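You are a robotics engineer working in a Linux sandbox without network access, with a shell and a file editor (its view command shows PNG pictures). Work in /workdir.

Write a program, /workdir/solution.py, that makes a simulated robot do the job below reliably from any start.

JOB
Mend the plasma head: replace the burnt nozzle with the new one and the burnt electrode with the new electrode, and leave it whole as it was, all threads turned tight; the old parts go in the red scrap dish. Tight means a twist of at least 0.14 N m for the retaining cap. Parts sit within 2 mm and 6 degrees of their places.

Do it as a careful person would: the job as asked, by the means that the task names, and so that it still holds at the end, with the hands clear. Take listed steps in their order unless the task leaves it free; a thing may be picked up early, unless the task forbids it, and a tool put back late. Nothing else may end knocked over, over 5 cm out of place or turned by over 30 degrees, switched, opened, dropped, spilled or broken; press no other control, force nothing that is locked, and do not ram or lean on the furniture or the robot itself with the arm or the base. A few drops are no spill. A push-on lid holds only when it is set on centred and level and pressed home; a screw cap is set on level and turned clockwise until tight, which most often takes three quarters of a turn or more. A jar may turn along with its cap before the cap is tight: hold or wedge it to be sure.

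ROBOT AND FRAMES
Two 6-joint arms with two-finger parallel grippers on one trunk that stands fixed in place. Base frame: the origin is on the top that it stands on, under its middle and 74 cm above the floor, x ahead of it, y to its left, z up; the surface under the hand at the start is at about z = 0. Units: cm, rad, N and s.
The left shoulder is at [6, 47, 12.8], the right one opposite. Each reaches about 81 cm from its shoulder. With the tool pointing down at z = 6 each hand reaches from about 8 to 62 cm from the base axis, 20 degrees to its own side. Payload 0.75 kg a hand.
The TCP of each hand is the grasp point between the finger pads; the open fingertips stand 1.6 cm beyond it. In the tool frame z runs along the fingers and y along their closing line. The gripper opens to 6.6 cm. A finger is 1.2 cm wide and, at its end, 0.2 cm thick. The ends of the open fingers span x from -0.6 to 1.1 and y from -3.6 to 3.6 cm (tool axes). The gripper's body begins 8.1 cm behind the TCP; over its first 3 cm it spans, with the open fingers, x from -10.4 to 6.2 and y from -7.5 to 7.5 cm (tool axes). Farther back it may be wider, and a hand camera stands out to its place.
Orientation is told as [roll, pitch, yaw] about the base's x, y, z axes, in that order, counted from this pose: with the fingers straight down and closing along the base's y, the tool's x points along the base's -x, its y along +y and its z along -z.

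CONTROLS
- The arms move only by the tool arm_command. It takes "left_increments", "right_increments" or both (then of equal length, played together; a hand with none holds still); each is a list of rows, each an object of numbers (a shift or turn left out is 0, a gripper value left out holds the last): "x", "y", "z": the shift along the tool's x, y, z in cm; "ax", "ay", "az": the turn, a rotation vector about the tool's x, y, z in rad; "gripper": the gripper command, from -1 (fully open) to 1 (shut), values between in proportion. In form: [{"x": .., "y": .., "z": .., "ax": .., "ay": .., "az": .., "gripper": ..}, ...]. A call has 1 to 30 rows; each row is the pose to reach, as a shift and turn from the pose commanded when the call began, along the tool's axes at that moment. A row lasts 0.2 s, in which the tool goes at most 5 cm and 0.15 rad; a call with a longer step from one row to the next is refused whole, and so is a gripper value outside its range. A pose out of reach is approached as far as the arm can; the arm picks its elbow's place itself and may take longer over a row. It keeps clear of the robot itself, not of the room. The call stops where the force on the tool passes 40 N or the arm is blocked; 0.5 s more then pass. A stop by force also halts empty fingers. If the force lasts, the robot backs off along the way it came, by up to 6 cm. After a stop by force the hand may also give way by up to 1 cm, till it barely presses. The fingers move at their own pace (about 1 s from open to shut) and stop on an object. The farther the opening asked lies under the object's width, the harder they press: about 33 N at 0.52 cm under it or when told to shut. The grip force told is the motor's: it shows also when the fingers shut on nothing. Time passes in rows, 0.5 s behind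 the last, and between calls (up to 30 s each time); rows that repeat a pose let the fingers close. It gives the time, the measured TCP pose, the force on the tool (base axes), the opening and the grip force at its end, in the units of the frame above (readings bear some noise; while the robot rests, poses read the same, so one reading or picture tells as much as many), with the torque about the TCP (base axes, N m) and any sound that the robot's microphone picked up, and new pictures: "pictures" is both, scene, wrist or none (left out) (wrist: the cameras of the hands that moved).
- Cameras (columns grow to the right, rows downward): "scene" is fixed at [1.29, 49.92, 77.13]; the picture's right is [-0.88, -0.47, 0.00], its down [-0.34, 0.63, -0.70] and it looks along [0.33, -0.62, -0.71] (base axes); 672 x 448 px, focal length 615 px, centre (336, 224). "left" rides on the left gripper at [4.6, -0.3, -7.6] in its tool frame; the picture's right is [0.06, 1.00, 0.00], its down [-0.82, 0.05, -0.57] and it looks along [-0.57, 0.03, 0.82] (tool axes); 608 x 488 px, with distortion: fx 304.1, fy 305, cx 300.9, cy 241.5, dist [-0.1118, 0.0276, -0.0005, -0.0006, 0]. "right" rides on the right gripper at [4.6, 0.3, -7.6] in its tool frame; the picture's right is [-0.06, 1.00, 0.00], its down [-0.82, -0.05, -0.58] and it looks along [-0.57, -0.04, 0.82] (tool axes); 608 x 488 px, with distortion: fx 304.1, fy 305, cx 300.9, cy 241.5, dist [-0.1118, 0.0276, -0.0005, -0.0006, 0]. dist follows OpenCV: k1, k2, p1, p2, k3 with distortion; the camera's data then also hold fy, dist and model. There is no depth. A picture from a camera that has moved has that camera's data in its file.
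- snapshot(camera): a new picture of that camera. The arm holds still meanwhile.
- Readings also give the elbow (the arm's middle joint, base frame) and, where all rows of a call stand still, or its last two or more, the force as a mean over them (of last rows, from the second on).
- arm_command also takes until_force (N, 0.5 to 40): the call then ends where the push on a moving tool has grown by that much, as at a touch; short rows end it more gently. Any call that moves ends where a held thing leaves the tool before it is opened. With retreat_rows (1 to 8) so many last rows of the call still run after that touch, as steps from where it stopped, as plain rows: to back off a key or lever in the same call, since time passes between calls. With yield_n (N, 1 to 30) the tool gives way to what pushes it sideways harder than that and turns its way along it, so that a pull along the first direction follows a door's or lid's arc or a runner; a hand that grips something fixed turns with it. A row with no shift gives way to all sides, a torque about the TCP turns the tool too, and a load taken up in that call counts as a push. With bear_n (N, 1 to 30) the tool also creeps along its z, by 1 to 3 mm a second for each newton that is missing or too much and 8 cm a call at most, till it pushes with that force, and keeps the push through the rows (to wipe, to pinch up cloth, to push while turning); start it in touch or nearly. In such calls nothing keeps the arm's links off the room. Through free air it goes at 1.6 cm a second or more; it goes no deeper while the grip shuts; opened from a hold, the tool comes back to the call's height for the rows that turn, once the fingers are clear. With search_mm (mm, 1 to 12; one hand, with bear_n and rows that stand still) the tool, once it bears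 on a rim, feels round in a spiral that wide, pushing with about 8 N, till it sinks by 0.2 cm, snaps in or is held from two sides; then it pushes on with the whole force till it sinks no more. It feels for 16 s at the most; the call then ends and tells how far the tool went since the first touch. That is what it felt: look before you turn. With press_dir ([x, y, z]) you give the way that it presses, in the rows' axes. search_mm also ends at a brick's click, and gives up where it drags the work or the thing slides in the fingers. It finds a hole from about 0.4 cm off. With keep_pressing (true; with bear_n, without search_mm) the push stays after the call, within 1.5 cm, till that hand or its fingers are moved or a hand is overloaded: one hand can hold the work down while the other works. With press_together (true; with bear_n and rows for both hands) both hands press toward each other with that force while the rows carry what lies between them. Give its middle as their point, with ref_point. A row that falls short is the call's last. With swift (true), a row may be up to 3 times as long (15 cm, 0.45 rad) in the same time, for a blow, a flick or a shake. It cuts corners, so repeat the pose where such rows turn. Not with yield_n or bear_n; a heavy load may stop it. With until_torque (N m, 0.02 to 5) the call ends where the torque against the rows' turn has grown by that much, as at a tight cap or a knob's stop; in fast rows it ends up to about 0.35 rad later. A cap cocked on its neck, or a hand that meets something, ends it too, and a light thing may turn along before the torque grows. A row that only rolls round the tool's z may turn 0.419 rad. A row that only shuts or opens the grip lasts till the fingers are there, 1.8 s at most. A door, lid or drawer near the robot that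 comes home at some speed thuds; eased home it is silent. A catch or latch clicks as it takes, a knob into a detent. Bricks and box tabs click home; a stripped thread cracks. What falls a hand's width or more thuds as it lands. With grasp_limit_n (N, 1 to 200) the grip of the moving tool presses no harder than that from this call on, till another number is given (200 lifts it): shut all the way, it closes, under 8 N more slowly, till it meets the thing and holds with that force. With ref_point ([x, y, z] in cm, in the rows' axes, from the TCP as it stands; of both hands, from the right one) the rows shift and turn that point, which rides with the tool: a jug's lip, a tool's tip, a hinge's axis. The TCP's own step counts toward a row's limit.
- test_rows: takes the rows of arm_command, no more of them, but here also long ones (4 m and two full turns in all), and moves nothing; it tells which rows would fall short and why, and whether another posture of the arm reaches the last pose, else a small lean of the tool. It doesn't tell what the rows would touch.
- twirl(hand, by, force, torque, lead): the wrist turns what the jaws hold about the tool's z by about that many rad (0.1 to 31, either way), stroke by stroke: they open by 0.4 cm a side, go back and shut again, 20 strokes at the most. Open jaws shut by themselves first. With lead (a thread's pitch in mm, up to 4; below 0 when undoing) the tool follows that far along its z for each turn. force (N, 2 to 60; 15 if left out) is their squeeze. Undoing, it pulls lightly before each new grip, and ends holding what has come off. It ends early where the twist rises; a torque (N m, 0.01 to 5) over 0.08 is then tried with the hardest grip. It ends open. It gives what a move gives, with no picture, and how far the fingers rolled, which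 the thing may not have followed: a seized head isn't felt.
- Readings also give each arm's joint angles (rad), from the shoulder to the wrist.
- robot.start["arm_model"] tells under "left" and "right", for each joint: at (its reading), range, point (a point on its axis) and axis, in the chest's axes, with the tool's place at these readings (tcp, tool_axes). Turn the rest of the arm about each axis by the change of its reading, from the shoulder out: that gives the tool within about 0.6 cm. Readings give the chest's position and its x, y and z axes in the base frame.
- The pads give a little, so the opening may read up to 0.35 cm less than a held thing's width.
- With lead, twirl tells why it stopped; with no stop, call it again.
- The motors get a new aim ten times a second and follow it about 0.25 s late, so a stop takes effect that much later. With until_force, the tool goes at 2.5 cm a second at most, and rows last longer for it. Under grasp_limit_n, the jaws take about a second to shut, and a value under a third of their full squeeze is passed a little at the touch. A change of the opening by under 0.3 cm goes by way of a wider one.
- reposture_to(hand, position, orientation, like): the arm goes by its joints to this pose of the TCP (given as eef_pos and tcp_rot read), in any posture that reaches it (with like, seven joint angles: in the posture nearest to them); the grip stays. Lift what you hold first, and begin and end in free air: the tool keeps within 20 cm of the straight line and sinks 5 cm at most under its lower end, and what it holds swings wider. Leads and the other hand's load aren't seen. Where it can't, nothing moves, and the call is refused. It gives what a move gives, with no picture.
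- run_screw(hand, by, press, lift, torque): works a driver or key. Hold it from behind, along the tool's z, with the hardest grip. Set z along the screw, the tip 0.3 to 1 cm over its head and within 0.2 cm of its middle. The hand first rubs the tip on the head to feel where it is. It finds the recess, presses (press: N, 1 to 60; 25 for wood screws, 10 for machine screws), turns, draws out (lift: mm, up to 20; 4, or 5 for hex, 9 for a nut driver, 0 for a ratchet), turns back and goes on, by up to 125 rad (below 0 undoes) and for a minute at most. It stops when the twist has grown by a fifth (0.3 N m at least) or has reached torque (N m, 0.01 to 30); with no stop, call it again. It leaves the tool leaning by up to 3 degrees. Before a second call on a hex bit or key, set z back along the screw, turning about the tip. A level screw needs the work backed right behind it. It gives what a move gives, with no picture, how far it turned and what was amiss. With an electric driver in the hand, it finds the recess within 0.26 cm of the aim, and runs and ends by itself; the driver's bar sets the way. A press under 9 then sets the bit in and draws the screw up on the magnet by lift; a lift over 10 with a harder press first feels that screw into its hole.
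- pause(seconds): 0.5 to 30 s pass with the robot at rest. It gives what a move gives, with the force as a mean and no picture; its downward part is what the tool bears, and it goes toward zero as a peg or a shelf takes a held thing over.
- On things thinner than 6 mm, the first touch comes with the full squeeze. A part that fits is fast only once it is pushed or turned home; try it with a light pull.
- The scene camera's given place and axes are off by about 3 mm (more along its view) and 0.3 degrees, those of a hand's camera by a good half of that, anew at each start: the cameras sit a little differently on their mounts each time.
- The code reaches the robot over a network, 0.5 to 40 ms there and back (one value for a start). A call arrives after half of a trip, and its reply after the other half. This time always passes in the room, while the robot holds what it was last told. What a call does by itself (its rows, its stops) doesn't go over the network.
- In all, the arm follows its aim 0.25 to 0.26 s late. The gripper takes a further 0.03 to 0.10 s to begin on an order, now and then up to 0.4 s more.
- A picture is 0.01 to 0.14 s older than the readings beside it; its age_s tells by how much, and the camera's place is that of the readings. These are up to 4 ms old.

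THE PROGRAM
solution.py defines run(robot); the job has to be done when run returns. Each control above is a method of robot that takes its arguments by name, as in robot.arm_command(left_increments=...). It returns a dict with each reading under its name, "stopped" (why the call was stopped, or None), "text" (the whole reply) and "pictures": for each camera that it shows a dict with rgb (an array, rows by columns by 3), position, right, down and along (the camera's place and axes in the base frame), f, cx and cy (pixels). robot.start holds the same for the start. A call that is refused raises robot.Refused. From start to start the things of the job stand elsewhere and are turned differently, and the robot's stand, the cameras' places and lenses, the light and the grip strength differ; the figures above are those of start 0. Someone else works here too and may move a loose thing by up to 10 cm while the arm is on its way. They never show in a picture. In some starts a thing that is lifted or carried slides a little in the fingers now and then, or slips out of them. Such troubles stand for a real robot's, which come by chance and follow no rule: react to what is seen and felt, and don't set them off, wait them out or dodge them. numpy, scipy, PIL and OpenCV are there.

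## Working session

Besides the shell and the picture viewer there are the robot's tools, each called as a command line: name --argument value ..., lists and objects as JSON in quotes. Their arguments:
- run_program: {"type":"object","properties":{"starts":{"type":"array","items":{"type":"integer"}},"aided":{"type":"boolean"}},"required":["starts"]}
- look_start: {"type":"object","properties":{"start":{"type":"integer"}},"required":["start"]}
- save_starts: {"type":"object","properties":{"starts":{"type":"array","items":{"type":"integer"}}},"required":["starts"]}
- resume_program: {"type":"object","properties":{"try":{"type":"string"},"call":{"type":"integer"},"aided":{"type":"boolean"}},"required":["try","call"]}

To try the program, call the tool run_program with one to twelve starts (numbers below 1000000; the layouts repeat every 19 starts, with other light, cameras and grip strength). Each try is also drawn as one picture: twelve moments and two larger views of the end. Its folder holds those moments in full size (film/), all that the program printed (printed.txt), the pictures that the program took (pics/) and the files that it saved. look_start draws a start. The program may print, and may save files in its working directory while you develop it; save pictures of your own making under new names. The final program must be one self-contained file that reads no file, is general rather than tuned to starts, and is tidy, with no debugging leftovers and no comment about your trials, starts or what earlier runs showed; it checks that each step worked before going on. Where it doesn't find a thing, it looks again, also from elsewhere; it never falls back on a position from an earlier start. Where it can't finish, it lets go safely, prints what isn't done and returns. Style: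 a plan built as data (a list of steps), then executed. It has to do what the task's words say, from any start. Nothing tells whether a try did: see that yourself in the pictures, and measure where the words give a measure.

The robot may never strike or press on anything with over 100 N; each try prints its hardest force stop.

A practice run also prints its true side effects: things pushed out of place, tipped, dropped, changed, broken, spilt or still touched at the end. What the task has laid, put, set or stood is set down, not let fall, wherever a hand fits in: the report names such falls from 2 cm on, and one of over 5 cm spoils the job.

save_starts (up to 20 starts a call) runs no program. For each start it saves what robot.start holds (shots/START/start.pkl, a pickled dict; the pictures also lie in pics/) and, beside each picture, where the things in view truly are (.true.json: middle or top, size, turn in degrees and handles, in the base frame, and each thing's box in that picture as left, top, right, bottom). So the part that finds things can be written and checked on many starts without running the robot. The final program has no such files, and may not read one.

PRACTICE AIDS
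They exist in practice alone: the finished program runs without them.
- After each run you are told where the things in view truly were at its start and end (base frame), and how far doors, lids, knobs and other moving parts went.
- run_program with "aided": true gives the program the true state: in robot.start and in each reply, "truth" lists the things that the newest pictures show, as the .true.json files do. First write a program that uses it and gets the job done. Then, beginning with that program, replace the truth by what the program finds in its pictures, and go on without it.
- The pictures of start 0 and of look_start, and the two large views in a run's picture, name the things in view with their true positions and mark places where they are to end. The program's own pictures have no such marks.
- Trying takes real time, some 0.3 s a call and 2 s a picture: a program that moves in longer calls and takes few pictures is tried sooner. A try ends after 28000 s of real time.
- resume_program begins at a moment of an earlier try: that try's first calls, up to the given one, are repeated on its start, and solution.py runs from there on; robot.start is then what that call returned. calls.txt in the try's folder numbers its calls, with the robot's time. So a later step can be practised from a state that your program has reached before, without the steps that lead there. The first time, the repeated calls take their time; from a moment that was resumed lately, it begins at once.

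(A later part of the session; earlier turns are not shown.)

```bash
cd /workdir && cat src/f_arm.py src/g_bench.py
```

```text
# ---------------------------------------------------------------------------------------------- arms

PINCH = np.array([0.35, 0.0, 1.3])
WIDE_OPEN = 6.6
TRAVEL_HEIGHT = 22.0
FAST, SLOW, CREEP = 3.5, 1.0, 0.25
# How far a joint's command has to lie beyond it before it moves, backwards and forwards.  For the shoulder, which
# bears the arm, this grows with each cm that the wrist is out.
JOINT_LAG = np.array([[-2.5, 0, -13, -2, -4.5, -3], [2.5, 7, 0, 2, 2.5, 3]]) / 1000
LAG_PER_CM = np.array([[0, -0.93, 0, 0, 0, 0], [0, -0.24, 0, 0, 0, 0]]) / 1000


class Trouble(Exception):
    """A step did not work out."""


class Missing(Trouble):
    """A thing is not where it was thought to be."""

    def __init__(self, thing, how="is not where it was"):
        super().__init__(f"the {thing.name} {how}")
        self.thing = thing


class Arm:
    """One arm with its hand and camera.  Its poses are the true ones as far as they are known: the skew and the
    lift, found by looking at the upright head, make up for what the readings get wrong."""

    def __init__(self, robot, side):
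        self.robot, self.side = robot, side
        start = robot.start
        model = start["arm_model"][side]
        chest = pose(start["chest position"], squared(np.transpose(start["chest axes"])))
        self.joints = [index for index, (low, high) in enumerate(model["range"]) if high > low]
        self.zero = np.array(model["at"])[self.joints]
        self.range = np.array(model["range"])[self.joints]
        self.points = carry(chest, np.array(model["point"])[self.joints])
        self.axes = unit(np.array(model["axis"])[self.joints]) @ chest[:3, :3].T
        self.tip = chest @ pose(model["tcp"], squared(np.transpose(model["tool_axes"])))
        self.shoulder = self.points[1]
        self.skew, self.lift, self.levelled = np.eye(3), 0.0, False
        self.learnt_lag = np.zeros((2, 6))
        self.held = self.grip = None
        self.aim, self.aim_is_exact = self._take(start), False
        view = View(start["pictures"][side])
        self.mount, self.mount_merit = inverse(self.aim) @ view.camera, 0.0
        self.calibrate_camera(view)

    # Kinematics

    def _chain(self, angles, true):
        rotation, shift, axes, points = np.eye(3), np.zeros(3), [], []
        for axis, point, change in zip(self.axes, self.points, angles - self.zero):
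            axes.append(rotation @ axis)
            points.append(rotation @ point + shift)
            wrist, step = rotation, turn(axis * change)
            rotation, shift = rotation @ step, shift + rotation @ (point - step @ point)
        tool = pose(shift, rotation) @ self.tip
        slopes = np.vstack([np.cross(axes, tool[:3, 3] - points).T, np.transpose(axes)])
        if true:
            tool = pose(tool[:3, 3] + self.lift * UP, wrist @ self.skew @ wrist.T @ tool[:3, :3])
        return tool, slopes, wrist

    def _solve(self, goal, angles, true=True):
        for _ in range(40):
            tool, slopes, _ = self._chain(angles, true)
            error = np.r_[goal[:3, 3] - tool[:3, 3], turn_of(goal[:3, :3] @ tool[:3, :3].T)]
            if np.abs(error * [1, 1, 1, 20, 20, 20]).max() < 2e-3:
                return angles
            step = np.linalg.lstsq(slopes, error, rcond=1e-5)[0]
            angles = np.clip(angles + step / max(1, np.abs(step).max() / 0.4), *self.range.T)
        return None

    def reaches(self, goal, least_bend=0.5):
        """Whether the arm reaches a pose with its elbow and wrist well bent."""
        wrist = goal[:3, 3] - 20 * goal[:3, 2]
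        if not 20 < np.linalg.norm(wrist - self.shoulder) < 62:
            return False
        swing = (bearing(self.shoulder, wrist) - bearing(self.shoulder, self.points[4])) * self.axes[0, 2]
        angles = self._solve(goal, np.array([self.zero[0] + swing, 0.2, 1.4, 0.0, 1.4, 0.0]))
        return (angles is not None and angles[2] > least_bend and 0.4 < angles[4] < 2.1
                and abs(angles[3]) < 1.3 and abs(angles[5]) < 2.8)

    @property
    def tool(self):
        return self._chain(self.angles, True)[0]

    def true_up(self, rotation, lift):
        """Take in that the tool is truly turned by so much more, and so much higher, than was thought."""
        wrist = self._chain(self.angles, False)[2]
        self.skew = wrist.T @ rotation @ wrist @ self.skew
        self.lift += lift
        self.levelled = True

    # Readings

    def _take(self, reply):
        def reading(name):
            return np.array(reply[f"{self.side}_{name}"], float)
        read = pose(reading("eef_pos"), Rotation.from_euler("xyz", reading("tcp_rot")).as_matrix() @ TOOL_DOWN)
        told = reading("joint angles")[self.joints]
        solved = self._solve(read, told, true=False)
        self.angles = told if solved is None else solved
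        self.opening = float(reading("gripper_width"))
        self.twist = float(reading("ft_torque") @ read[:3, 2])
        return read

    def look(self):
        view = View(self.robot.snapshot(camera=self.side)["pictures"][self.side])
        view.camera = self.tool @ self.mount
        return view

    def fingers(self):
        return fingers_shape(self.opening), self.tool

    def calibrate_camera(self, view):
        """Find the camera's place on the hand from where the open fingers show."""
        shape, tool = self.fingers()
        found = fit(shape, tool, [(view, ())], view.camera[:3, 3], [0.2] * 3 + [0.002] * 3, span=16)
        if found.merit > self.mount_merit:
            self.mount, self.mount_merit = inverse(found.place) @ view.camera, found.merit

    # Moves

    def _send(self, aims, opening=None, **options):
        """Command a list of poses, as the readings count them.  Tells why the arm stopped short, if it did."""
        for first in range(0, len(aims), 30):
            rows = []
            for aim in aims[first:first + 30]:
                step = inverse(self.aim) @ aim
                numbers = np.r_[step[:3, 3], turn_of(step[:3, :3])].round(5)
                rows.append(dict(zip(("x", "y", "z", "ax", "ay", "az"), numbers.tolist())))
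                if opening is not None:
                    rows[-1]["gripper"] = 1 - 2 * opening / WIDE_OPEN
            try:
                reply = self.robot.arm_command(**{f"{self.side}_increments": rows}, **options)
            except self.robot.Refused as refusal:
                raise Trouble(f"the {self.side} arm refused a move: {refusal}") from refusal
            read, stopped = self._take(reply), reply["stopped"]
            self.aim = read if stopped else aim
            self.aim_is_exact &= not stopped
            if self.held and (self.opening < 0.4 * self.held.width or "left the tool" in (stopped or "")):
                self._lose(aims[:first + 30])
            if stopped:
                return stopped
        return None

    def _lose(self, aims):
        """The held part is gone.  It left about five rows before the arm came to rest."""
        part, reached = self.held, np.argmin([np.linalg.norm((aim - self.tool)[:3, 3]) for aim in aims])
        part.place, self.held, self.grip = aims[max(reached - 5, 0)] @ self.grip, None, None
        raise Missing(part, "has slipped out of the fingers")

    def _lead(self, path):
        """The commands that take the tool along a path, each joint's running ahead by its lag; with the joints'
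        last angles and the ways they last went."""
        angles = anchor = self.angles
        way, aims = np.zeros(6), [self.aim]
        for tool in path:
            last, angles = angles, self._solve(tool, angles)
            if angles is None and tool is not path[-1]:
                angles = self._solve(self.within_reach(tool), last)
            if angles is None:
                raise Trouble(f"the {self.side} arm cannot reach that far")
            going = np.abs(angles - anchor) > 0.0006
            way, anchor = np.where(going, np.sign(angles - anchor), way), np.where(going, angles, anchor)
            aims += stepped(aims[-1], self._command(angles, way), 4.8, 0.145)
        return aims[1:], angles, way

    def _command(self, angles, way=0):
        """The command that brings the joints to these angles from the given sides, or with none rests them there."""
        tool = self._chain(angles, False)[0]
        back, forth = JOINT_LAG + LAG_PER_CM * apart(carry(tool, -20 * UP), self.shoulder) + self.learnt_lag
        return self._chain(angles + (back + forth) / 2 + way * (forth - back) / 2, False)[0]

    def _fix_aim(self):
        """Rows count from the last command, which is not told at the start or after a stop: give a known one."""
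        aim = self._command(self.angles)
        with suppress(self.robot.Refused):
            self._take(self.robot.reposture_to(
                hand=self.side, position=aim[:3, 3].tolist(), like=np.insert(self.angles, 2, 0.0).tolist(),
                orientation=Rotation.from_matrix(aim[:3, :3] @ TOOL_DOWN).as_euler("xyz").tolist()))
            self.aim, self.aim_is_exact = aim, True

    def move(self, *goals, step=SLOW, free=True, opening=None):
        """Go along straight lines, so many cm a row.  Slow moves in free air teach the lags."""
        if free and not self.aim_is_exact:
            self._fix_aim()
        start, path = self.tool, []
        for goal in goals:
            leg = stepped(start, goal, step, 0.03 * step)
            if len(leg) > 2 and step > SLOW:
                leg[-1:] = [between(leg[-2], goal, share) for share in (0.6, 0.9, 1)]
            path += leg
            start = goal
        aims, angles, way = self._lead(path)
        stopped = self._send(aims, opening)
        if stopped:
            raise Trouble(f"the {self.side} arm was stopped: {stopped}")
        if free and step <= SLOW:
            self.learnt_lag += 0.2 * (angles - self.angles) * np.array([way < 0, way > 0])
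            self.learnt_lag = np.clip(self.learnt_lag, -0.008, 0.008)

    def settle(self, goal, point=PINCH, sideways=0.07, height=0.15):
        """Move in free air until that point of the tool is where it is asked to be."""
        for _ in range(4):
            self.move(goal)
            error = carry(self.tool, point) - carry(goal, point)
            if np.hypot(error[0], error[1]) < sideways and abs(error[2]) < height:
                break

    def aloft(self, tool):
        return shifted(tool, max(0.0, TRAVEL_HEIGHT - tool[2, 3]) * UP)

    def within_reach(self, tool, least_bend=0.5):
        """The same place with the least lean away from the shoulder, or else turn, that lets the arm reach it."""
        towards = bearing(self.shoulder, tool[:3, 3])
        sideways, easy = np.cross(heading(towards), UP), pose(tool[:3, 3], tool_rotation(towards, 0.6))
        options = [turned_about(tool, lean * sideways, carry(tool, PINCH)) for lean in np.arange(0, 0.8, 0.05)]
        return next((option for option in options + stepped(tool, easy, 1, 0.1)
                     if self.reaches(option, least_bend)), tool)

    def travel(self, goal, opening=None):
        """Go to a pose over the top of everything on the bench.  A wide turn goes by way of the wrist's middle."""
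        start = self.tool
        angle = angle_between(start, goal)
        stations = []
        if apart(goal[:3, 3], start[:3, 3]) > 4 or goal[2, 3] < start[2, 3] - 1 or angle > 0.7:
            stations = [self.within_reach(self.aloft(end)) for end in (start, goal)]
        if angle > 1.0:
            halfway = between(*stations, 0.5)[:3, 3]
            stations.insert(1, self.within_reach(pose(halfway, tool_rotation(bearing(self.shoulder, halfway), 0)), 0.9))
        self.move(*stations, goal, step=FAST, opening=opening)

    def stand_off(self, point, lean):
        """Go to where the camera has a wide view of that point of the bench."""
        towards = bearing(self.shoulder, point)
        place = point * [1, 1, 0] - max(4.0, apart(self.shoulder, point) - 57) * heading(towards) + 23 * UP
        self.travel(self.within_reach(pose(place, tool_rotation(towards, lean))), None if self.held else WIDE_OPEN)

    def go_home(self):
        outward = np.sign(self.shoulder[1])
        home = pose(self.shoulder * [1, 1, 0] + [26, -2 * outward, 26], tool_rotation(-0.4 * outward, 0))
        if apart(home[:3, 3], self.tool[:3, 3]) > 3:
            self.travel(home, None if self.held else WIDE_OPEN)

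    def withdraw(self):
        """Draw the hand gently up from whatever it is at.  Only a held part comes along."""
        if self.tool[2, 3] < TRAVEL_HEIGHT:
            if not self.held:
                self.release(self.opening + 2)
            self.move(self.within_reach(shifted(self.tool, 4 * UP)), free=False)

    def shut(self, squeeze):
        self._send([self._command(self.angles)] * 5, 0.0, grasp_limit_n=squeeze)

    def release(self, opening):
        self.held = self.grip = None
        self._send([self._command(self.angles)] * 3, min(opening, WIDE_OPEN))

    def spin(self, angle, step=0.4, **options):
        """Roll the hand about its own axis, clockwise as seen from the wrist."""
        count = int(np.ceil(abs(angle) / step)) or 1
        return self._send([self.aim @ pose(rotation=turn(UP * angle * (row + 1) / count)) for row in range(count)],
                          **options)

    def orbit(self, centre, angle, step, **options):
        """Swing the hand about an upright axis, anticlockwise as seen from above."""
        count = int(np.ceil(abs(angle) / step)) or 1
        path = [turned_about(self.tool, UP * angle * (row + 1) / count, centre) for row in range(count)]
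        return self._send(self._lead(path)[0], **options)


# ------------------------------------------------------------------------------------ knowing the bench

Block = namedtuple("Block", "place half_x half_y rounding top")
MAST = Block(pose(), 0, 0, 6.0, 14.0)
HAND_OUTLINE = np.array([(x, y, -8.1) for x in (-6, 0, 6.2) for y in (-7.5, -4, 0, 4, 7.5)]
                        + [(-10.4, y, -8.1) for y in (-3, 0, 3)] + [(6.5, 0, -6.5)])
FINGER_OUTLINE = np.array([(0.4, 0.2, 1.6), (0.2, 1.1, -0.4), (-1.4, 1.0, -2.0), (1.6, 2.0, -2.2), (2.0, 3.0, -4.5),
                           (-2.3, 3.0, -4.5)])
BACK_OF_BENCH = 42.0
PAD_SHADOWS = 0.4
COCKINGS = [np.zeros(3)] + [tilt * heading(yaw) for tilt in (0.15, 0.3) for yaw in np.arange(8) * np.pi / 4]
LOOKOUTS = ((34, 20), (19, 20), (34, 2), (19, 2), (36, 36), (30, -10))


class Bench:
    """Where things are, kept up to date from pictures."""

    def __init__(self, robot):
        self.robot = robot
        self.arms = [Arm(robot, side) for side in ("left", "right")]
        self.head, self.dish, self.cap = plasma_head(), scrap_dish(), retaining_cap()
        self.burnt_nozzle = nozzle("burnt nozzle", DARK, BURNT_TINT)
        self.burnt_electrode = electrode("burnt electrode", DARK, BURNT_TINT, pinch=3.5)
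        self.new_nozzle = nozzle("new nozzle", COPPER, COPPER_TINT)
        self.new_electrode = electrode("new electrode", COPPER, COPPER_TINT, pinch=3.0)
        self.parts = [self.burnt_electrode, self.new_electrode, self.burnt_nozzle, self.new_nozzle, self.cap]
        self.mounted = {}
        self.seat(self.burnt_electrode)
        self.seat(self.burnt_nozzle)
        self.mount(self.cap, pose(CAP_SCREWED_HOME * UP))

    def seat(self, part):
        self.mount(part, pose(part.seat * UP))

    def mount(self, part, offset):
        """Note a part's pose on the head, or with None that it is off."""
        self.mounted.pop(part, None)
        if offset is not None:
            self.mounted[part] = offset
        self.head.shape = self.assembly()
        capped = self.cap in self.mounted
        self.head.patch = carry(self.mounted[self.cap], self.cap.patch) if capped else THREAD_PATCH
        self.put_head(self.head.place)

    def put_head(self, place):
        self.head.place = place
        for part, offset in self.mounted.items():
            part.place = None if place is None else place @ offset

    def assembly(self, without=None):
        """The head with what shows of the parts on it."""
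        shown = {part: offset for part, offset in self.mounted.items() if part is not without}
        if self.burnt_nozzle in self.mounted or self.new_nozzle in self.mounted:
            outer = [(part.shape, offset) for part, offset in shown.items() if part.is_hollow]
            return Group(HEAD, *outer)
        return Group(HEAD, SWIRL_RING, *((part.shape, offset) for part, offset in shown.items()))

    def nearest_arm(self, point):
        return min(self.arms, key=lambda arm: apart(arm.shoulder, point))

    def holder(self, part):
        return next((arm for arm in self.arms if arm.held is part), None)

    def loose_parts(self):
        return [part for part in self.parts
                if part.place is not None and part not in self.mounted and not self.holder(part)]

    def is_seated(self, part):
        offset = self.mounted.get(part)
        return offset is not None and offset[2, 3] < part.seat + 0.3 and tilt_of(offset) < 0.1

    def is_in_dish(self, part):
        return part in self.loose_parts() and np.abs(carry(inverse(self.dish.place), part.middle)[:2]).max() < 6

    def obstacles(self, thing, arm=None):
        """What may hide a thing."""
        found = []
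        if thing is not self.head and self.head.place is not None:
            found.append((self.assembly(without=thing), self.head.place))
        if arm:
            found.append(arm.fingers())
            if arm.held not in (None, thing):
                found.append((arm.held.shape, arm.tool @ arm.grip))
        return found

    def ground(self, point):
        """The height of what a part would rest on there."""
        on_plate = (np.abs(carry(inverse(self.head.place), point)[:2]) < BASE_PLATE[:2]).all()
        return BASE_PLATE[2] if on_plate else 0.0

    def make_way(self, arm=None):
        for other in self.arms:
            if other is not arm:
                other.go_home()

    # Looking from afar

    def scene(self):
        self.make_way()
        return View(self.robot.snapshot(camera="scene")["pictures"]["scene"])

    def spot(self, view, thing, arm=None):
        """Look for a thing all over a picture, passing over what is known to be another."""
        obstacles = self.obstacles(thing, arm)
        if thing not in self.parts:
            return next(iter(search(view, thing, obstacles)), None)
        others = [part for part in self.loose_parts() if part is not thing]
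        for found in search(view, thing, obstacles, self.ground):
            middle = carry(found.place, thing.shape.height / 2 * UP)
            if found.share > 0.8 or all(apart(middle, other.middle) > other.shape.radius + 0.5 for other in others):
                return found
        return None

    def locate(self, *things):
        """Find things with the scene camera, and what it does not show with the hands' cameras."""
        view = self.scene()
        for thing in things:
            self._note(thing, self.spot(view, thing) or self._look_round(thing))

    def trace(self, part):
        """Find a part that has been moved or has fallen, and then those that it may have knocked over."""
        last = part.position
        part.may_have_fallen()
        self._note(part, self._look_round(part))
        for other in self.loose_parts():
            near = min(apart(other.position, last), apart(other.position, part.position)) < 7
            if other is not part and near:
                other.may_have_fallen()
                self._note(other, self._look_round(other))

    def _look_round(self, thing):
        """The best fit of a thing from the hands' cameras, which begin where it last was."""
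        lookouts = [(arm, np.array([x, np.sign(arm.shoulder[1]) * y, 0])) for x, y in LOOKOUTS for arm in self.arms]
        if thing.place is not None:
            lookouts.sort(key=lambda lookout: apart(lookout[1], thing.position))
            lookouts.insert(0, (self.nearest_arm(thing.position), thing.position))
        finds = []
        for arm, point in lookouts:
            self.make_way(arm)
            arm.stand_off(point, -0.1)
            finds += filter(None, [self.spot(arm.look(), thing, arm)])
            if finds and finds[-1].share > SURE_SHARE:
                break
        return max(finds, key=lambda found: found.share, default=None)

    def _note(self, thing, found):
        if found is None:
            raise Missing(thing, "is nowhere to be seen")
        if thing is self.head:
            self.put_head(pose(found.place[:3, 3] * [1, 1, 0], turn(bearing((0, 0), found.place[:2, 0]) * UP)))
        else:
            thing.place = found.place

    # Looking from close by

    def see_head(self, arm, rough=False):
        """Take a picture and fit the head in it.  As the head stands upright on the bench, whatever tilt and
        height it seems to have are errors of the arm."""
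        view, centre = arm.look(), arm.tool[:3, 3]
        obstacles = self.obstacles(self.head, arm)
        if rough:
            spread = [1] * 3 + [0.03 if arm.levelled else 0.07] * 2 + [0.07]
            found = fit(self.head.shape, self.head.place, [(view, obstacles)], centre, spread, span=50)
            if found.share < 0.6:
                found = max([found, *search(view, self.head, obstacles)], key=lambda other: other.merit)
            guess, spread = found.place, [0.3] * 3 + [0.03] * 3
        else:
            guess, spread = self.head.place, [0.2] * 3 + [0.012, 0.012, 0.04]
        obstacles += [(part.shape, guess @ offset) for part, offset in self.mounted.items()]
        found = fit(HEAD, guess, [(view, obstacles + [(SWIRL_RING, guess)])], centre, spread)
        if not convincing(found, 25):
            if not rough:
                return self.see_head(arm, rough=True)
            raise Missing(self.head)
        error = turn(turn_onto(found.place[:3, 2], UP))
        if not arm.levelled:
            yaw = turn_of(self.head.place[:3, :3] @ (error @ found.place[:3, :3]).T)[2]
            error = turn(np.clip(yaw, -0.11, 0.11) * UP) @ error
        place = turned_about(found.place, turn_of(error), centre)
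        arm.true_up(error, -place[2, 3])
        self.put_head(shifted(place, -place[2, 3] * UP))
        view.camera = arm.tool @ arm.mount
        return view

    def see_mounted(self, arm, part, view, maybe_cocked=False):
        """Find how a part sits on the head.  Tells whether it shows there."""
        obstacles = self.obstacles(part, arm)

        def fitted(guess, span, sideways, tilt):
            return fit(part.shape, guess, [(view, obstacles)], carry(guess, 1.5 * UP),
                       [sideways, sideways, 0.4, tilt, tilt, 0.001], span)
        found = fitted(part.place, 12, 0.04, 0.03)
        if maybe_cocked and found.share < SURE_SHARE:
            others = [self.head.place @ turned_about(pose(height * UP), tilt, (height + 2) * UP)
                      for height in part.seat + np.arange(0, 2.2, 0.7) for tilt in COCKINGS]
            trials = [fitted(*trial, 0.15, 0.08) for trial in shortlist(view, part.shape, others, obstacles, 0.3, 5)]
            found = max([found, *(trial for trial in trials if trial.share > 0.6)], key=lambda trial: trial.merit)
        if convincing(found):
            self.mount(part, inverse(self.head.place) @ found.place)
        return convincing(found)

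    def see_loose(self, arm, thing, rough=False):
        view = arm.look()
        if rough:
            found = self.spot(view, thing, arm)
            guess, spread = found and found.place, [0.6, 0.6, 0.4, 0.03, 0.03, 0.05]
        else:
            guess, spread = thing.place, [0.3, 0.3, 0.2, 0.02, 0.02, 0.05]
        if guess is not None:
            found = fit(thing.shape, guess, [(view, self.obstacles(thing, arm))], guess[:3, 3], spread, span=16)
        if guess is None or not convincing(found):
            raise Missing(thing)
        thing.place = found.place
        return view

    def see_held(self, arm, view):
        """Find how the held part sits in the fingers, where it may have slid or swung.  Tells whether it shows."""
        part, tool = arm.held, arm.tool
        obstacles = self.obstacles(part) + [(fingers_shape(arm.opening - PAD_SHADOWS), tool)]
        pinch, last = carry(tool, PINCH), tool @ arm.grip

        def fitted(guess, span):
            return fit(part.shape, guess, [(view, obstacles)], pinch, [0.25, 0.05, 0.25, 0.04, 0.07, 0.002], span,
                       tool[:3, :3])
        found = fitted(last, 0)
        others = [turned_about(shifted(last, -slide * UP), swing * tool[:3, 1], pinch)
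                  for slide in np.arange(-0.4, 2.1, 0.4) for swing in np.arange(-3, 4) * 0.14]
        other = max((fitted(*trial) for trial in shortlist(view, part.shape, others, obstacles, 0.15, 4)),
                    key=lambda trial: trial.merit, default=found)
        if other.merit > found.merit + 0.12 * found.total:
            found = other
        if found.share > 0.3:
            arm.grip = inverse(tool) @ found.place
        part.place = tool @ arm.grip
        return found.share > 0.3

    # Room

    def blocks(self, without):
        """What stands on the bench, as boxes with rounded corners."""
        head, dish = self.head.place, self.dish.place
        blocks = [MAST, Block(head, *BASE_PLATE[:2], 0, BASE_PLATE[2]), Block(head, 3.5, 3.5, 0, 5.0)]
        blocks += [Block(dish @ side @ pose((6.3, 0, 0)), 0.2, 6.5, 0, 2.8) for side in upright(np.arange(4) * np.pi / 2)]
        for part in self.loose_parts():
            if part is not without:
                radius, half = part.shape.radius, part.shape.height / 2
                along = pose(part.middle, turn(bearing((0, 0), part.place[:2, 2]) * UP))
                blocks.append(Block(along, half, radius, 0, part.middle[2] + radius) if part.is_lying
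                              else Block(along, 0, 0, radius, part.middle[2] + half))
        return blocks

    def clearance(self, tool, part):
        """How far the open hand stays from everything but the part that it is at."""
        jaws = FINGER_OUTLINE + [0, opening_for(part) / 2, 0]
        points = carry(tool, np.vstack([HAND_OUTLINE, jaws, jaws * [1, -1, 1]]))
        blocks = self.blocks(without=part)
        if apart(carry(tool, PINCH), self.head.position) > 2:
            blocks.append(Block(self.head.place, 0, 0, 2.6, 16.0))
        body = points[:len(HAND_OUTLINE)]
        gaps = [np.maximum(BACK_OF_BENCH - body[:, 0], body[:, 2] - 8).min()]
        for block in blocks:
            outside = np.abs(carry(inverse(block.place), points)[:, :2]) - (block.half_x, block.half_y)
            sideways = np.linalg.norm(outside.clip(0), axis=1) - block.rounding
            gaps.append(np.maximum(sideways, points[:, 2] - block.top).min())
        return float(min(gaps))

    def free_spots(self):
        """Places on the bench with room to stand a part, the handiest first."""
        grid = np.stack(np.meshgrid(np.arange(4.0, 48), np.arange(-40.0, 41), [0.0], indexing="ij"), axis=-1)[:, :, 0]
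        room = room_map(self.scene(), grid)
        taken = [(self.head.position, 9), (self.dish.position, 8), *((part.middle, 4) for part in self.loose_parts())]
        for point, radius in taken:
            room = np.minimum(room, np.linalg.norm((grid - point)[..., :2], axis=-1) - radius)
        distance = np.linalg.norm(grid - self.head.position, axis=-1)
        cost = distance + 6 * np.maximum(6 - room, 0) + 2 * np.maximum(grid[..., 0] - self.head.position[0], 0)
        spots = []
        for index in np.argsort(cost, axis=None):
            point = grid.reshape(-1, 3)[index]
            if room.flat[index] >= 3.5 and all(apart(point, other) > 3 for other in spots):
                spots.append(point)
        return spots


def opening_for(part):
    return min(part.width + (1.3 if part.is_lying else 2.2), WIDE_OPEN)
```

```bash
cd /workdir && cat src/h_handling.py src/i_turning.py src/j_plan.py
```

```text
# ------------------------------------------------------------------------------------------ handling

HOVER = 6.5
UP_ON_HEAD = 9.0
LEANS = np.arange(0, 0.85, 0.1)
SWINGS = 0.35 * np.arange(-6, 7)
Carry = namedtuple("Carry", "cost arm taking leaving")


def grasp_pose(part, foot, rotation, pinch=PINCH):
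    return pose(foot + part.pinch * UP - rotation @ pinch, rotation)


def erect_over(arm, foot):
    """The tool pose that has the held part upright with its foot at that point."""
    place = arm.tool @ arm.grip
    return shifted(turned_about(arm.tool, turn_onto(place[:3, 2], UP), place[:3, 3]), foot - place[:3, 3])


def best_turn(bench, arm, part, foot, lean, swings=SWINGS):
    """The cost and the rotation of the handiest way to have the fingers at a part there with that lean."""
    options = []
    rise = part.stops[0] - foot[2] if foot[2] > UP_ON_HEAD else HOVER
    for swing in swings:
        rotation = tool_rotation(bearing(arm.shoulder, foot) + swing, lean)
        tool = grasp_pose(part, foot, rotation)
        room = bench.clearance(tool, part)
        if room > 0:
            options.append((0.15 * abs(swing) + 0.3 * max(0, 2.5 - room) + 2 * max(0, 0.5 - room), swing, tool))
    for cost, _, tool in sorted(options, key=lambda option: option[:2]):
        if arm.reaches(shifted(tool, rise * UP)) and arm.reaches(tool):
            return cost, tool[:3, :3]
    return None


def plan_carry(bench, part, target):
    """The arm and the tool rotations that take a part from where it is to rest on a point, or None."""
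    holder = bench.holder(part)
    if holder:
        leaving = leaving_turn(bench, holder, part, target, np.arctan2(-holder.grip[0, 2], -holder.grip[2, 2]))
        return leaving and Carry(leaving[0], holder, None, leaving[1])
    if part.is_lying:
        return min(plans_off_its_side(bench, part, target), key=lambda plan: plan.cost, default=None)
    best = None
    for lean in LEANS:
        for arm in sorted(bench.arms, key=lambda arm: apart(arm.shoulder, target)):
            if best and best.cost <= lean:
                return best
            leaving = best_turn(bench, arm, part, target, lean)
            taking = leaving and best_turn(bench, arm, part, centred_foot(part), lean)
            if taking and (best is None or lean + taking[0] + leaving[0] < best.cost):
                best = Carry(lean + taking[0] + leaving[0], arm, taking[1], leaving[1])
    return best


def plans_off_its_side(bench, part, target):
    """The ways to carry a part that lies, with the fingers shutting across it."""
    foot, axis = centred_foot(part), bearing((0, 0), part.place[:2, 2])
    for arm, tip_way, lean in product(bench.arms, (1, -1), (0, 0.3, -0.3, 0.55, part.righting[0])):
        swing = wrapped(axis + np.arccos(tip_way) - bearing(arm.shoulder, foot))
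        taking = target[2] < UP_ON_HEAD and best_turn(bench, arm, part, foot, lean, [swing])
        leaving = taking and leaving_turn(bench, arm, part, target, lean + tip_way * (np.pi / 2 + part.droop))
        if leaving:
            yield Carry(abs(lean) + taking[0] + leaving[0], arm, taking[1], leaving[1])


def leaving_turn(bench, arm, part, target, lean):
    """The cost and the rotation to leave a part that would be upright at that lean of the tool.  If it cannot
    be stood, it is laid; and if it is still needed, in such a way that it can be taken and stood from there."""
    if target[2] > UP_ON_HEAD:
        return best_turn(bench, arm, part, target, lean)
    if -0.5 < lean < (0.9 if part.is_burnt else 1.15):
        return best_turn(bench, arm, part, target, min(lean, part.righting[1]))
    foot, tip_way, swings = target + (part.shape.radius - part.pinch) * UP, np.sign(lean), SWINGS
    if not part.is_burnt:
        swings = [wrapped(swing + np.arccos(tip_way)) for swing in (0.7, -0.7, 1.4, -1.4, 2.1, -2.1)
                  if best_turn(bench, arm, part, foot, part.righting[0] - 0.1, [swing])]
    laying = best_turn(bench, arm, part, foot, lean - tip_way * (np.pi / 2 + part.droop), swings)
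    return laying and (laying[0] + 3, laying[1])


def look_at_head(bench, arm):
    """Take a picture of the whole head, from which the arm also takes its bearings."""
    bench.make_way(arm)
    arm.stand_off(bench.head.position, 0.2)
    return bench.see_head(arm, rough=True)


def approach(bench, arm, part, rotation):
    """Bring the open hand over a part and look.  Tells whether the part is still about as it was."""
    expected = part.place
    if not arm.levelled:
        look_at_head(bench, arm)
    bench.make_way(arm)
    rise = max(part.stops[0] - part.position[2], 5) if part in bench.mounted else HOVER
    arm.travel(arm.within_reach(grasp_pose(part, centred_foot(part) + rise * UP, rotation)), opening_for(part))
    sight(bench, arm, part, rough=True)
    return apart(part.position, expected[:3, 3]) < 2 and np.linalg.norm((part.place - expected)[:3, 2]) < 0.15


def pick_up(bench, part, target):
    """Get a part into a hand in such a way that it can be left at the target, which is given as a function.
    Gives the plan for that, or None if there is no such way."""
    for _ in range(4):
        plan = plan_carry(bench, part, target())
        if plan is None or plan.arm.held is part:
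            return plan
        if approach(bench, plan.arm, part, plan.taking):
            close_in(bench, plan.arm, part, lambda: grasp_pose(part, centred_foot(part), plan.taking))
            grasp(plan.arm, part)
            lift(bench, plan.arm)
            return plan
    raise Trouble(f"the {part.name} does not stay in one place")


def fetch(bench, part, target):
    """Pick a part up for a target, first setting it aside if it has to be stood up or is too far off."""
    for _ in range(4):
        plan = pick_up(bench, part, target)
        if plan:
            return plan
        set_aside(bench, part)
    raise Trouble(f"the {part.name} cannot be carried there from where it is")


def centred_foot(part):
    """Where the part's foot would be if it stood upright under its pinch."""
    return carry(part.place, part.pinch * UP) - part.pinch * UP


def sight(bench, arm, part, rough=False):
    if part not in bench.mounted:
        bench.see_loose(arm, part, rough)
    else:
        bench.see_mounted(arm, part, bench.see_head(arm, rough))


def close_in(bench, arm, part, goal):
    """Bring the open fingers down round a part, looking just over its top and again beside it."""
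    over = shifted(goal(), (part.shape.height - part.pinch + 1.0) * UP)
    arm.settle(arm.within_reach(over), sideways=0.25, height=0.4)
    sight(bench, arm, part)
    arm.settle(shifted(goal(), 0.5 * UP), sideways=0.12, height=0.25)
    sight(bench, arm, part)
    arm.settle(goal())


def shut_on(arm, part):
    arm.shut(part.squeeze)
    if abs(arm.opening - part.width + 0.1) > 0.35:
        raise Missing(part, "is not between the fingers as it should be")


def grasp(arm, part):
    """Shut the fingers, which centres the part between them and turns it flat against them."""
    shut_on(arm, part)
    grip = inverse(arm.tool) @ part.place
    grip = turned_about(grip, turn_onto(grip[:3, 2], grip[:3, 2] * [1, 0, 1]), carry(grip, part.pinch * UP))
    grip[1, 3] = 0
    arm.held, arm.grip = part, grip


def lift(bench, arm):
    """Try the held part with a light pull, and draw it straight up until it is clear."""
    part, low = arm.held, arm.tool
    arm.move(shifted(low, 0.9 * UP), step=CREEP, free=False)
    if arm.tool[2, 3] < low[2, 3] + 0.35:
        arm.move(low, free=False)
        arm.release(opening_for(part))
        raise Trouble(f"the {part.name} does not come free")
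    rise = part.stops[0] - part.position[2] if part in bench.mounted else 3.0
    bench.mount(part, None)
    arm.move(shifted(low, rise * UP), step=0.5, free=False)


def resting_on(arm, rotation, point):
    """The tool pose with that rotation that has the held part's lowest edge just on a point."""
    place = pose(rotation=rotation) @ arm.grip
    x, y, _ = carry(place, arm.held.pinch * UP)
    return pose(point - (x, y, carry(place, rings(arm.held.shape.corners))[:, 2].min()), rotation)


def bring(arm, rotation, point):
    arm.travel(arm.within_reach(resting_on(arm, rotation, point)))


def set_down(arm, rotation, point):
    """Lower the held part until it is borne, and let go."""
    part = arm.held
    arm.settle(resting_on(arm, rotation, point + 0.9 * UP), sideways=0.3, height=0.2)
    above = arm.tool
    for depth in np.arange(0.5, 3.3, 0.3):
        arm.move(shifted(above, -depth * UP), step=CREEP, free=False)
        if arm.tool[2, 3] > above[2, 3] - depth + 0.3:
            break
    part.place = arm.tool @ arm.grip
    if not part.is_lying:
        part.place = pose(part.position)
    let_go(arm, part)


def let_go(arm, part):
    arm.release(opening_for(part))
    arm.move(arm.within_reach(shifted(arm.tool, (part.shape.height - part.pinch + 2) * UP)), free=False)


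def set_aside(bench, part):
    """Leave a part on a free spot of the bench."""
    plans = ((spot, plan_carry(bench, part, spot)) for spot in bench.free_spots())
    costs = [(plan.cost + 0.02 * apart(spot, bench.head.position), spot)
             for spot, plan in islice(filter(lambda option: option[1], plans), 30 if part.is_lying else 10)]
    spot = min(costs, key=lambda option: option[0])[1] if costs else None
    plan = pick_up(bench, part, lambda: spot) if costs else None
    if plan is None:
        raise Trouble(f"there is no way to set the {part.name} aside")
    arm = plan.arm
    bring(arm, plan.leaving, spot + 3 * UP)
    set_down(arm, plan.leaving, spot)
    arm.stand_off(spot, -0.1)
    bench.see_loose(arm, part, rough=True)


def watch(bench, arm, bias):
    """Where the held part's foot is from the head's, less the bias, and how the part tilts."""
    if not bench.see_held(arm, bench.see_head(arm)):
        raise Trouble(f"the {arm.held.name} cannot be made out in the fingers")
    return arm.held.position - bench.head.position - bias, tilt_of(arm.held.place)


def line_up(bench, arm, bias, height, sideways):
    for _ in range(5):
        arm.settle(erect_over(arm, bench.head.position + bias + height * UP), arm.grip[:3, 3], sideways, height=0.2)
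        offset, tilt = watch(bench, arm, bias)
        if np.hypot(*offset[:2]) < sideways + 0.03 and tilt < 0.04:
            return


def push_home(bench, arm, bias):
    """Feed the held part down the head's axis.  Tells whether it went all the way."""
    for height in arm.held.pushes:
        for _ in range(2):
            arm.move(erect_over(arm, bench.head.position + bias + height * UP), step=CREEP, free=False)
            offset, tilt = watch(bench, arm, bias)
            if offset[2] < height + 0.28 or tilt > 0.12:
                break
        if offset[2] > height + 0.28 or tilt > 0.12:
            return False
    return True


def insert(bench, arm):
    """Put the held part on the head.  The camera judges distance worst, so further tries aim farther and nearer."""
    part = arm.held
    bench.see_held(arm, bench.see_head(arm, rough=True))
    for height in part.stops[:-1]:
        line_up(bench, arm, np.zeros(3), height, 0.15)
    for bias in np.outer((0, 0.12, -0.12, 0, 0.25, -0.25), unit(-arm.tool[:3, 0] * [1, 1, 0])):
        line_up(bench, arm, bias, part.stops[-1], 0.06)
        if push_home(bench, arm, bias):
            bench.seat(part)
            let_go(arm, part)
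            return
        arm.move(shifted(arm.tool, (part.stops[-1] - part.position[2]) * UP), step=0.5, free=False)
        watch(bench, arm, bias)
    raise Trouble(f"the {part.name} does not go in")


# ------------------------------------------------------------------------------------ turning the cap

TURNING_PINCH = np.array([0.08, 0.0, 1.3])
# The tool's lean and how far it may swing to either side: upright where the arm reaches that far.
STROKES = ((0.0, 2.6), (0.15, 1.0), (0.3, 0.9), (0.45, 0.8))
THREAD_ANGLE = 21.0
TIGHTENING_TWIST, PROVING_TWIST = 0.25, 0.2


class Wrench:
    """A hand round the cap, turning it stroke by stroke.  Swings count anticlockwise as seen from above."""

    def __init__(self, bench):
        self.bench, self.cap = bench, bench.cap
        self.arm = arm = bench.nearest_arm(bench.head.position)
        if not approach(bench, arm, self.cap, tool_rotation(bearing(arm.shoulder, bench.head.position), 0)):
            raise Trouble("the head has been moved")
        for self.lean, self.reach in STROKES:
            if arm.reaches(self.pose_at(min(self.reach, 1.0)), least_bend=0.3):
                break
        else:
            raise Trouble("the head is too far away to turn its cap")
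        arm.settle(arm.within_reach(shifted(self.pose_at(0), 2.5 * UP)), sideways=0.25, height=0.4)
        sight(bench, arm, self.cap)
        arm.settle(self.pose_at(0), sideways=0.2, height=0.3)

    def pose_at(self, swing):
        rotation = tool_rotation(bearing(self.arm.shoulder, self.bench.head.position) + swing, self.lean)
        return grasp_pose(self.cap, centred_foot(self.cap), rotation, TURNING_PINCH)

    @property
    def swing(self):
        return turn_of(self.arm.tool[:3, :3] @ self.pose_at(0)[:3, :3].T)[2]

    def swing_to(self, swing, step=0.4, **options):
        """Tells why the hand stopped short, if it did."""
        if self.lean == 0:
            return self.arm.spin(self.swing - swing, step, **options)
        return self.arm.orbit(self.bench.head.position, swing - self.swing, min(step, 0.1), **options)

    def take_hold(self, swing):
        self.swing_to(swing)
        sight(self.bench, self.arm, self.cap)
        self.arm.settle(self.pose_at(self.swing))
        shut_on(self.arm, self.cap)

    def undo(self, angle):
        for _ in range(int(np.ceil(angle / (2 * self.reach)))):
            self.take_hold(-self.reach)
            self.swing_to(self.reach, 0.3)
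            self.arm.release(WIDE_OPEN)

    def meets_twist(self, reach, step, twist):
        """Make one stroke clockwise.  Tells whether the cap held against that twist."""
        self.take_hold(reach)
        self.arm.move(shifted(self.arm.tool, -0.15 * UP), step=CREEP, free=False)
        stopped = self.swing_to(-reach, step, until_torque=twist)
        self.arm.release(WIDE_OPEN)
        return "torque" in (stopped or "")

    def tighten(self):
        for _ in range(int(np.ceil(1.6 * THREAD_ANGLE / (2 * self.reach)))):
            if self.meets_twist(self.reach, 0.18, TIGHTENING_TWIST) and self.meets_twist(0.4, 0.06, PROVING_TWIST):
                return
        raise Trouble("the cap does not come tight")

    def leave(self):
        """Take the hand off and look.  Tells whether the cap is down at the foot of its thread."""
        self.swing_to(0.0)
        self.arm.move(self.arm.within_reach(shifted(self.arm.tool, 4 * UP)), free=False)
        if not self.bench.see_mounted(self.arm, self.cap, self.bench.see_head(self.arm)):
            raise Missing(self.cap)
        return self.bench.mounted[self.cap][2, 3] < (CAP_SCREWED_HOME + self.cap.seat) / 2
# ---------------------------------------------------------------------------------------------- steps

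def survey(bench):
    bench.make_way()
    for arm in bench.arms:
        arm.calibrate_camera(arm.look())
    bench.locate(bench.head, bench.dish, bench.new_nozzle, bench.new_electrode)


def unscrew_cap(bench):
    wrench = Wrench(bench)
    wrench.undo(THREAD_ANGLE)
    if wrench.leave():
        raise Trouble("the cap has not risen on its thread")


def turn_cap_back(bench):
    if bench.cap in bench.mounted:
        wrench = Wrench(bench)
        wrench.undo(5.0)
        wrench.leave()


def set_cap_aside(bench):
    if bench.cap not in bench.loose_parts():
        set_aside(bench, bench.cap)


def scrap(bench, part, beyond):
    """Take a burnt part off the head and stand it in the dish, so far beyond the middle as seen from the arm."""
    def spot():
        middle = bench.dish.position
        return middle + beyond * heading(bearing(bench.nearest_arm(middle).shoulder, middle)) + DISH_FLOOR * UP
    if not bench.is_in_dish(part):
        plan = fetch(bench, part, spot)
        arm = plan.arm
        bring(arm, plan.leaving, spot() + 11 * UP)
        bench.see_loose(arm, bench.dish, rough=True)
        bring(arm, plan.leaving, spot() + 4 * UP)
        bench.see_loose(arm, bench.dish)
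        set_down(arm, plan.leaving, spot())
        bench.see_loose(arm, part)
    if not bench.is_in_dish(part):
        raise Trouble(f"the {part.name} is not in the dish")


def fit_part(bench, part):
    if not bench.is_seated(part):
        plan = fetch(bench, part, lambda: bench.head.position + part.seat * UP)
        arm, short_of = plan.arm, 6 * plan.leaving[:, 2] * [1, 1, 0]
        bring(arm, plan.leaving, bench.head.position + (part.stops[0] + 1.0) * UP - short_of)
        insert(bench, arm)
        if not bench.see_mounted(arm, part, bench.see_head(arm)):
            raise Missing(part)
    if not bench.is_seated(part):
        raise Trouble(f"the {part.name} does not sit right")


def tighten_cap(bench):
    wrench = Wrench(bench)
    wrench.tighten()
    if not wrench.leave():
        raise Trouble("the cap has stuck before the end of its thread")


def clear_hands(bench):
    bench.make_way()


# ------------------------------------------------------------------------------- setting things right

def find_again(bench, thing):
    """Look for a thing that has been moved or has fallen.  A part last near the head is first looked for on it."""
    if thing not in bench.parts or thing.place is None:
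        return bench.locate(thing)
    last = thing.place
    if apart(thing.position, bench.head.position) < 8:
        arm = bench.nearest_arm(bench.head.position)
        bench.seat(thing)
        if bench.see_mounted(arm, thing, look_at_head(bench, arm), maybe_cocked=thing.is_hollow):
            return None
        bench.mount(thing, None)
    thing.place = last
    return bench.trace(thing)


def recover(bench, trouble):
    """Get the hands clear; then find what went missing, or else set down what they hold, to take it afresh."""
    for arm in bench.arms:
        arm.withdraw()
    if isinstance(trouble, Missing):
        find_again(bench, trouble.thing)
    else:
        for arm in bench.arms:
            if arm.held:
                set_aside(bench, arm.held)


def give_up(bench):
    for _ in range(3):
        with suppress(Trouble):
            recover(bench, None)
            return clear_hands(bench)


# ----------------------------------------------------------------------------------------------- plan

TRIES = 7
Step = namedtuple("Step", "what action arguments remedy", defaults=((), None))


def make_plan(bench):
    """Each action checks its own result.  A remedy is what to do before trying the action again."""
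    return [
        Step("find the head, the dish and the new parts", survey),
        Step("unscrew the cap", unscrew_cap),
        Step("set the cap aside", set_cap_aside, remedy=turn_cap_back),
        Step("put the burnt nozzle in the dish", scrap, (bench.burnt_nozzle, 2.8)),
        Step("put the burnt electrode in the dish", scrap, (bench.burnt_electrode, -1.5)),
        Step("put the new electrode in", fit_part, (bench.new_electrode,)),
        Step("put the new nozzle on", fit_part, (bench.new_nozzle,)),
        Step("put the cap on", fit_part, (bench.cap,)),
        Step("screw the cap tight", tighten_cap, remedy=turn_cap_back),
        Step("take the hands away", clear_hands),
    ]


def carry_out(bench, step):
    """Tells whether the step was done, at once or after setting right what went wrong."""
    last_trouble = None
    for _ in range(TRIES):
        try:
            if last_trouble:
                recover(bench, last_trouble)
                if step.remedy:
                    step.remedy(bench)
            step.action(bench, *step.arguments)
            return True
        except Trouble as trouble:
            print(f"Trying to {step.what}: {trouble}.")
            last_trouble = trouble
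    return False


def run(robot):
    bench = Bench(robot)
    plan = make_plan(bench)
    for index, step in enumerate(plan):
        if not carry_out(bench, step):
            give_up(bench)
            print("Not done:", "; ".join(later.what for later in plan[index:]) + ".")
            return
    print("The head is mended.")
```

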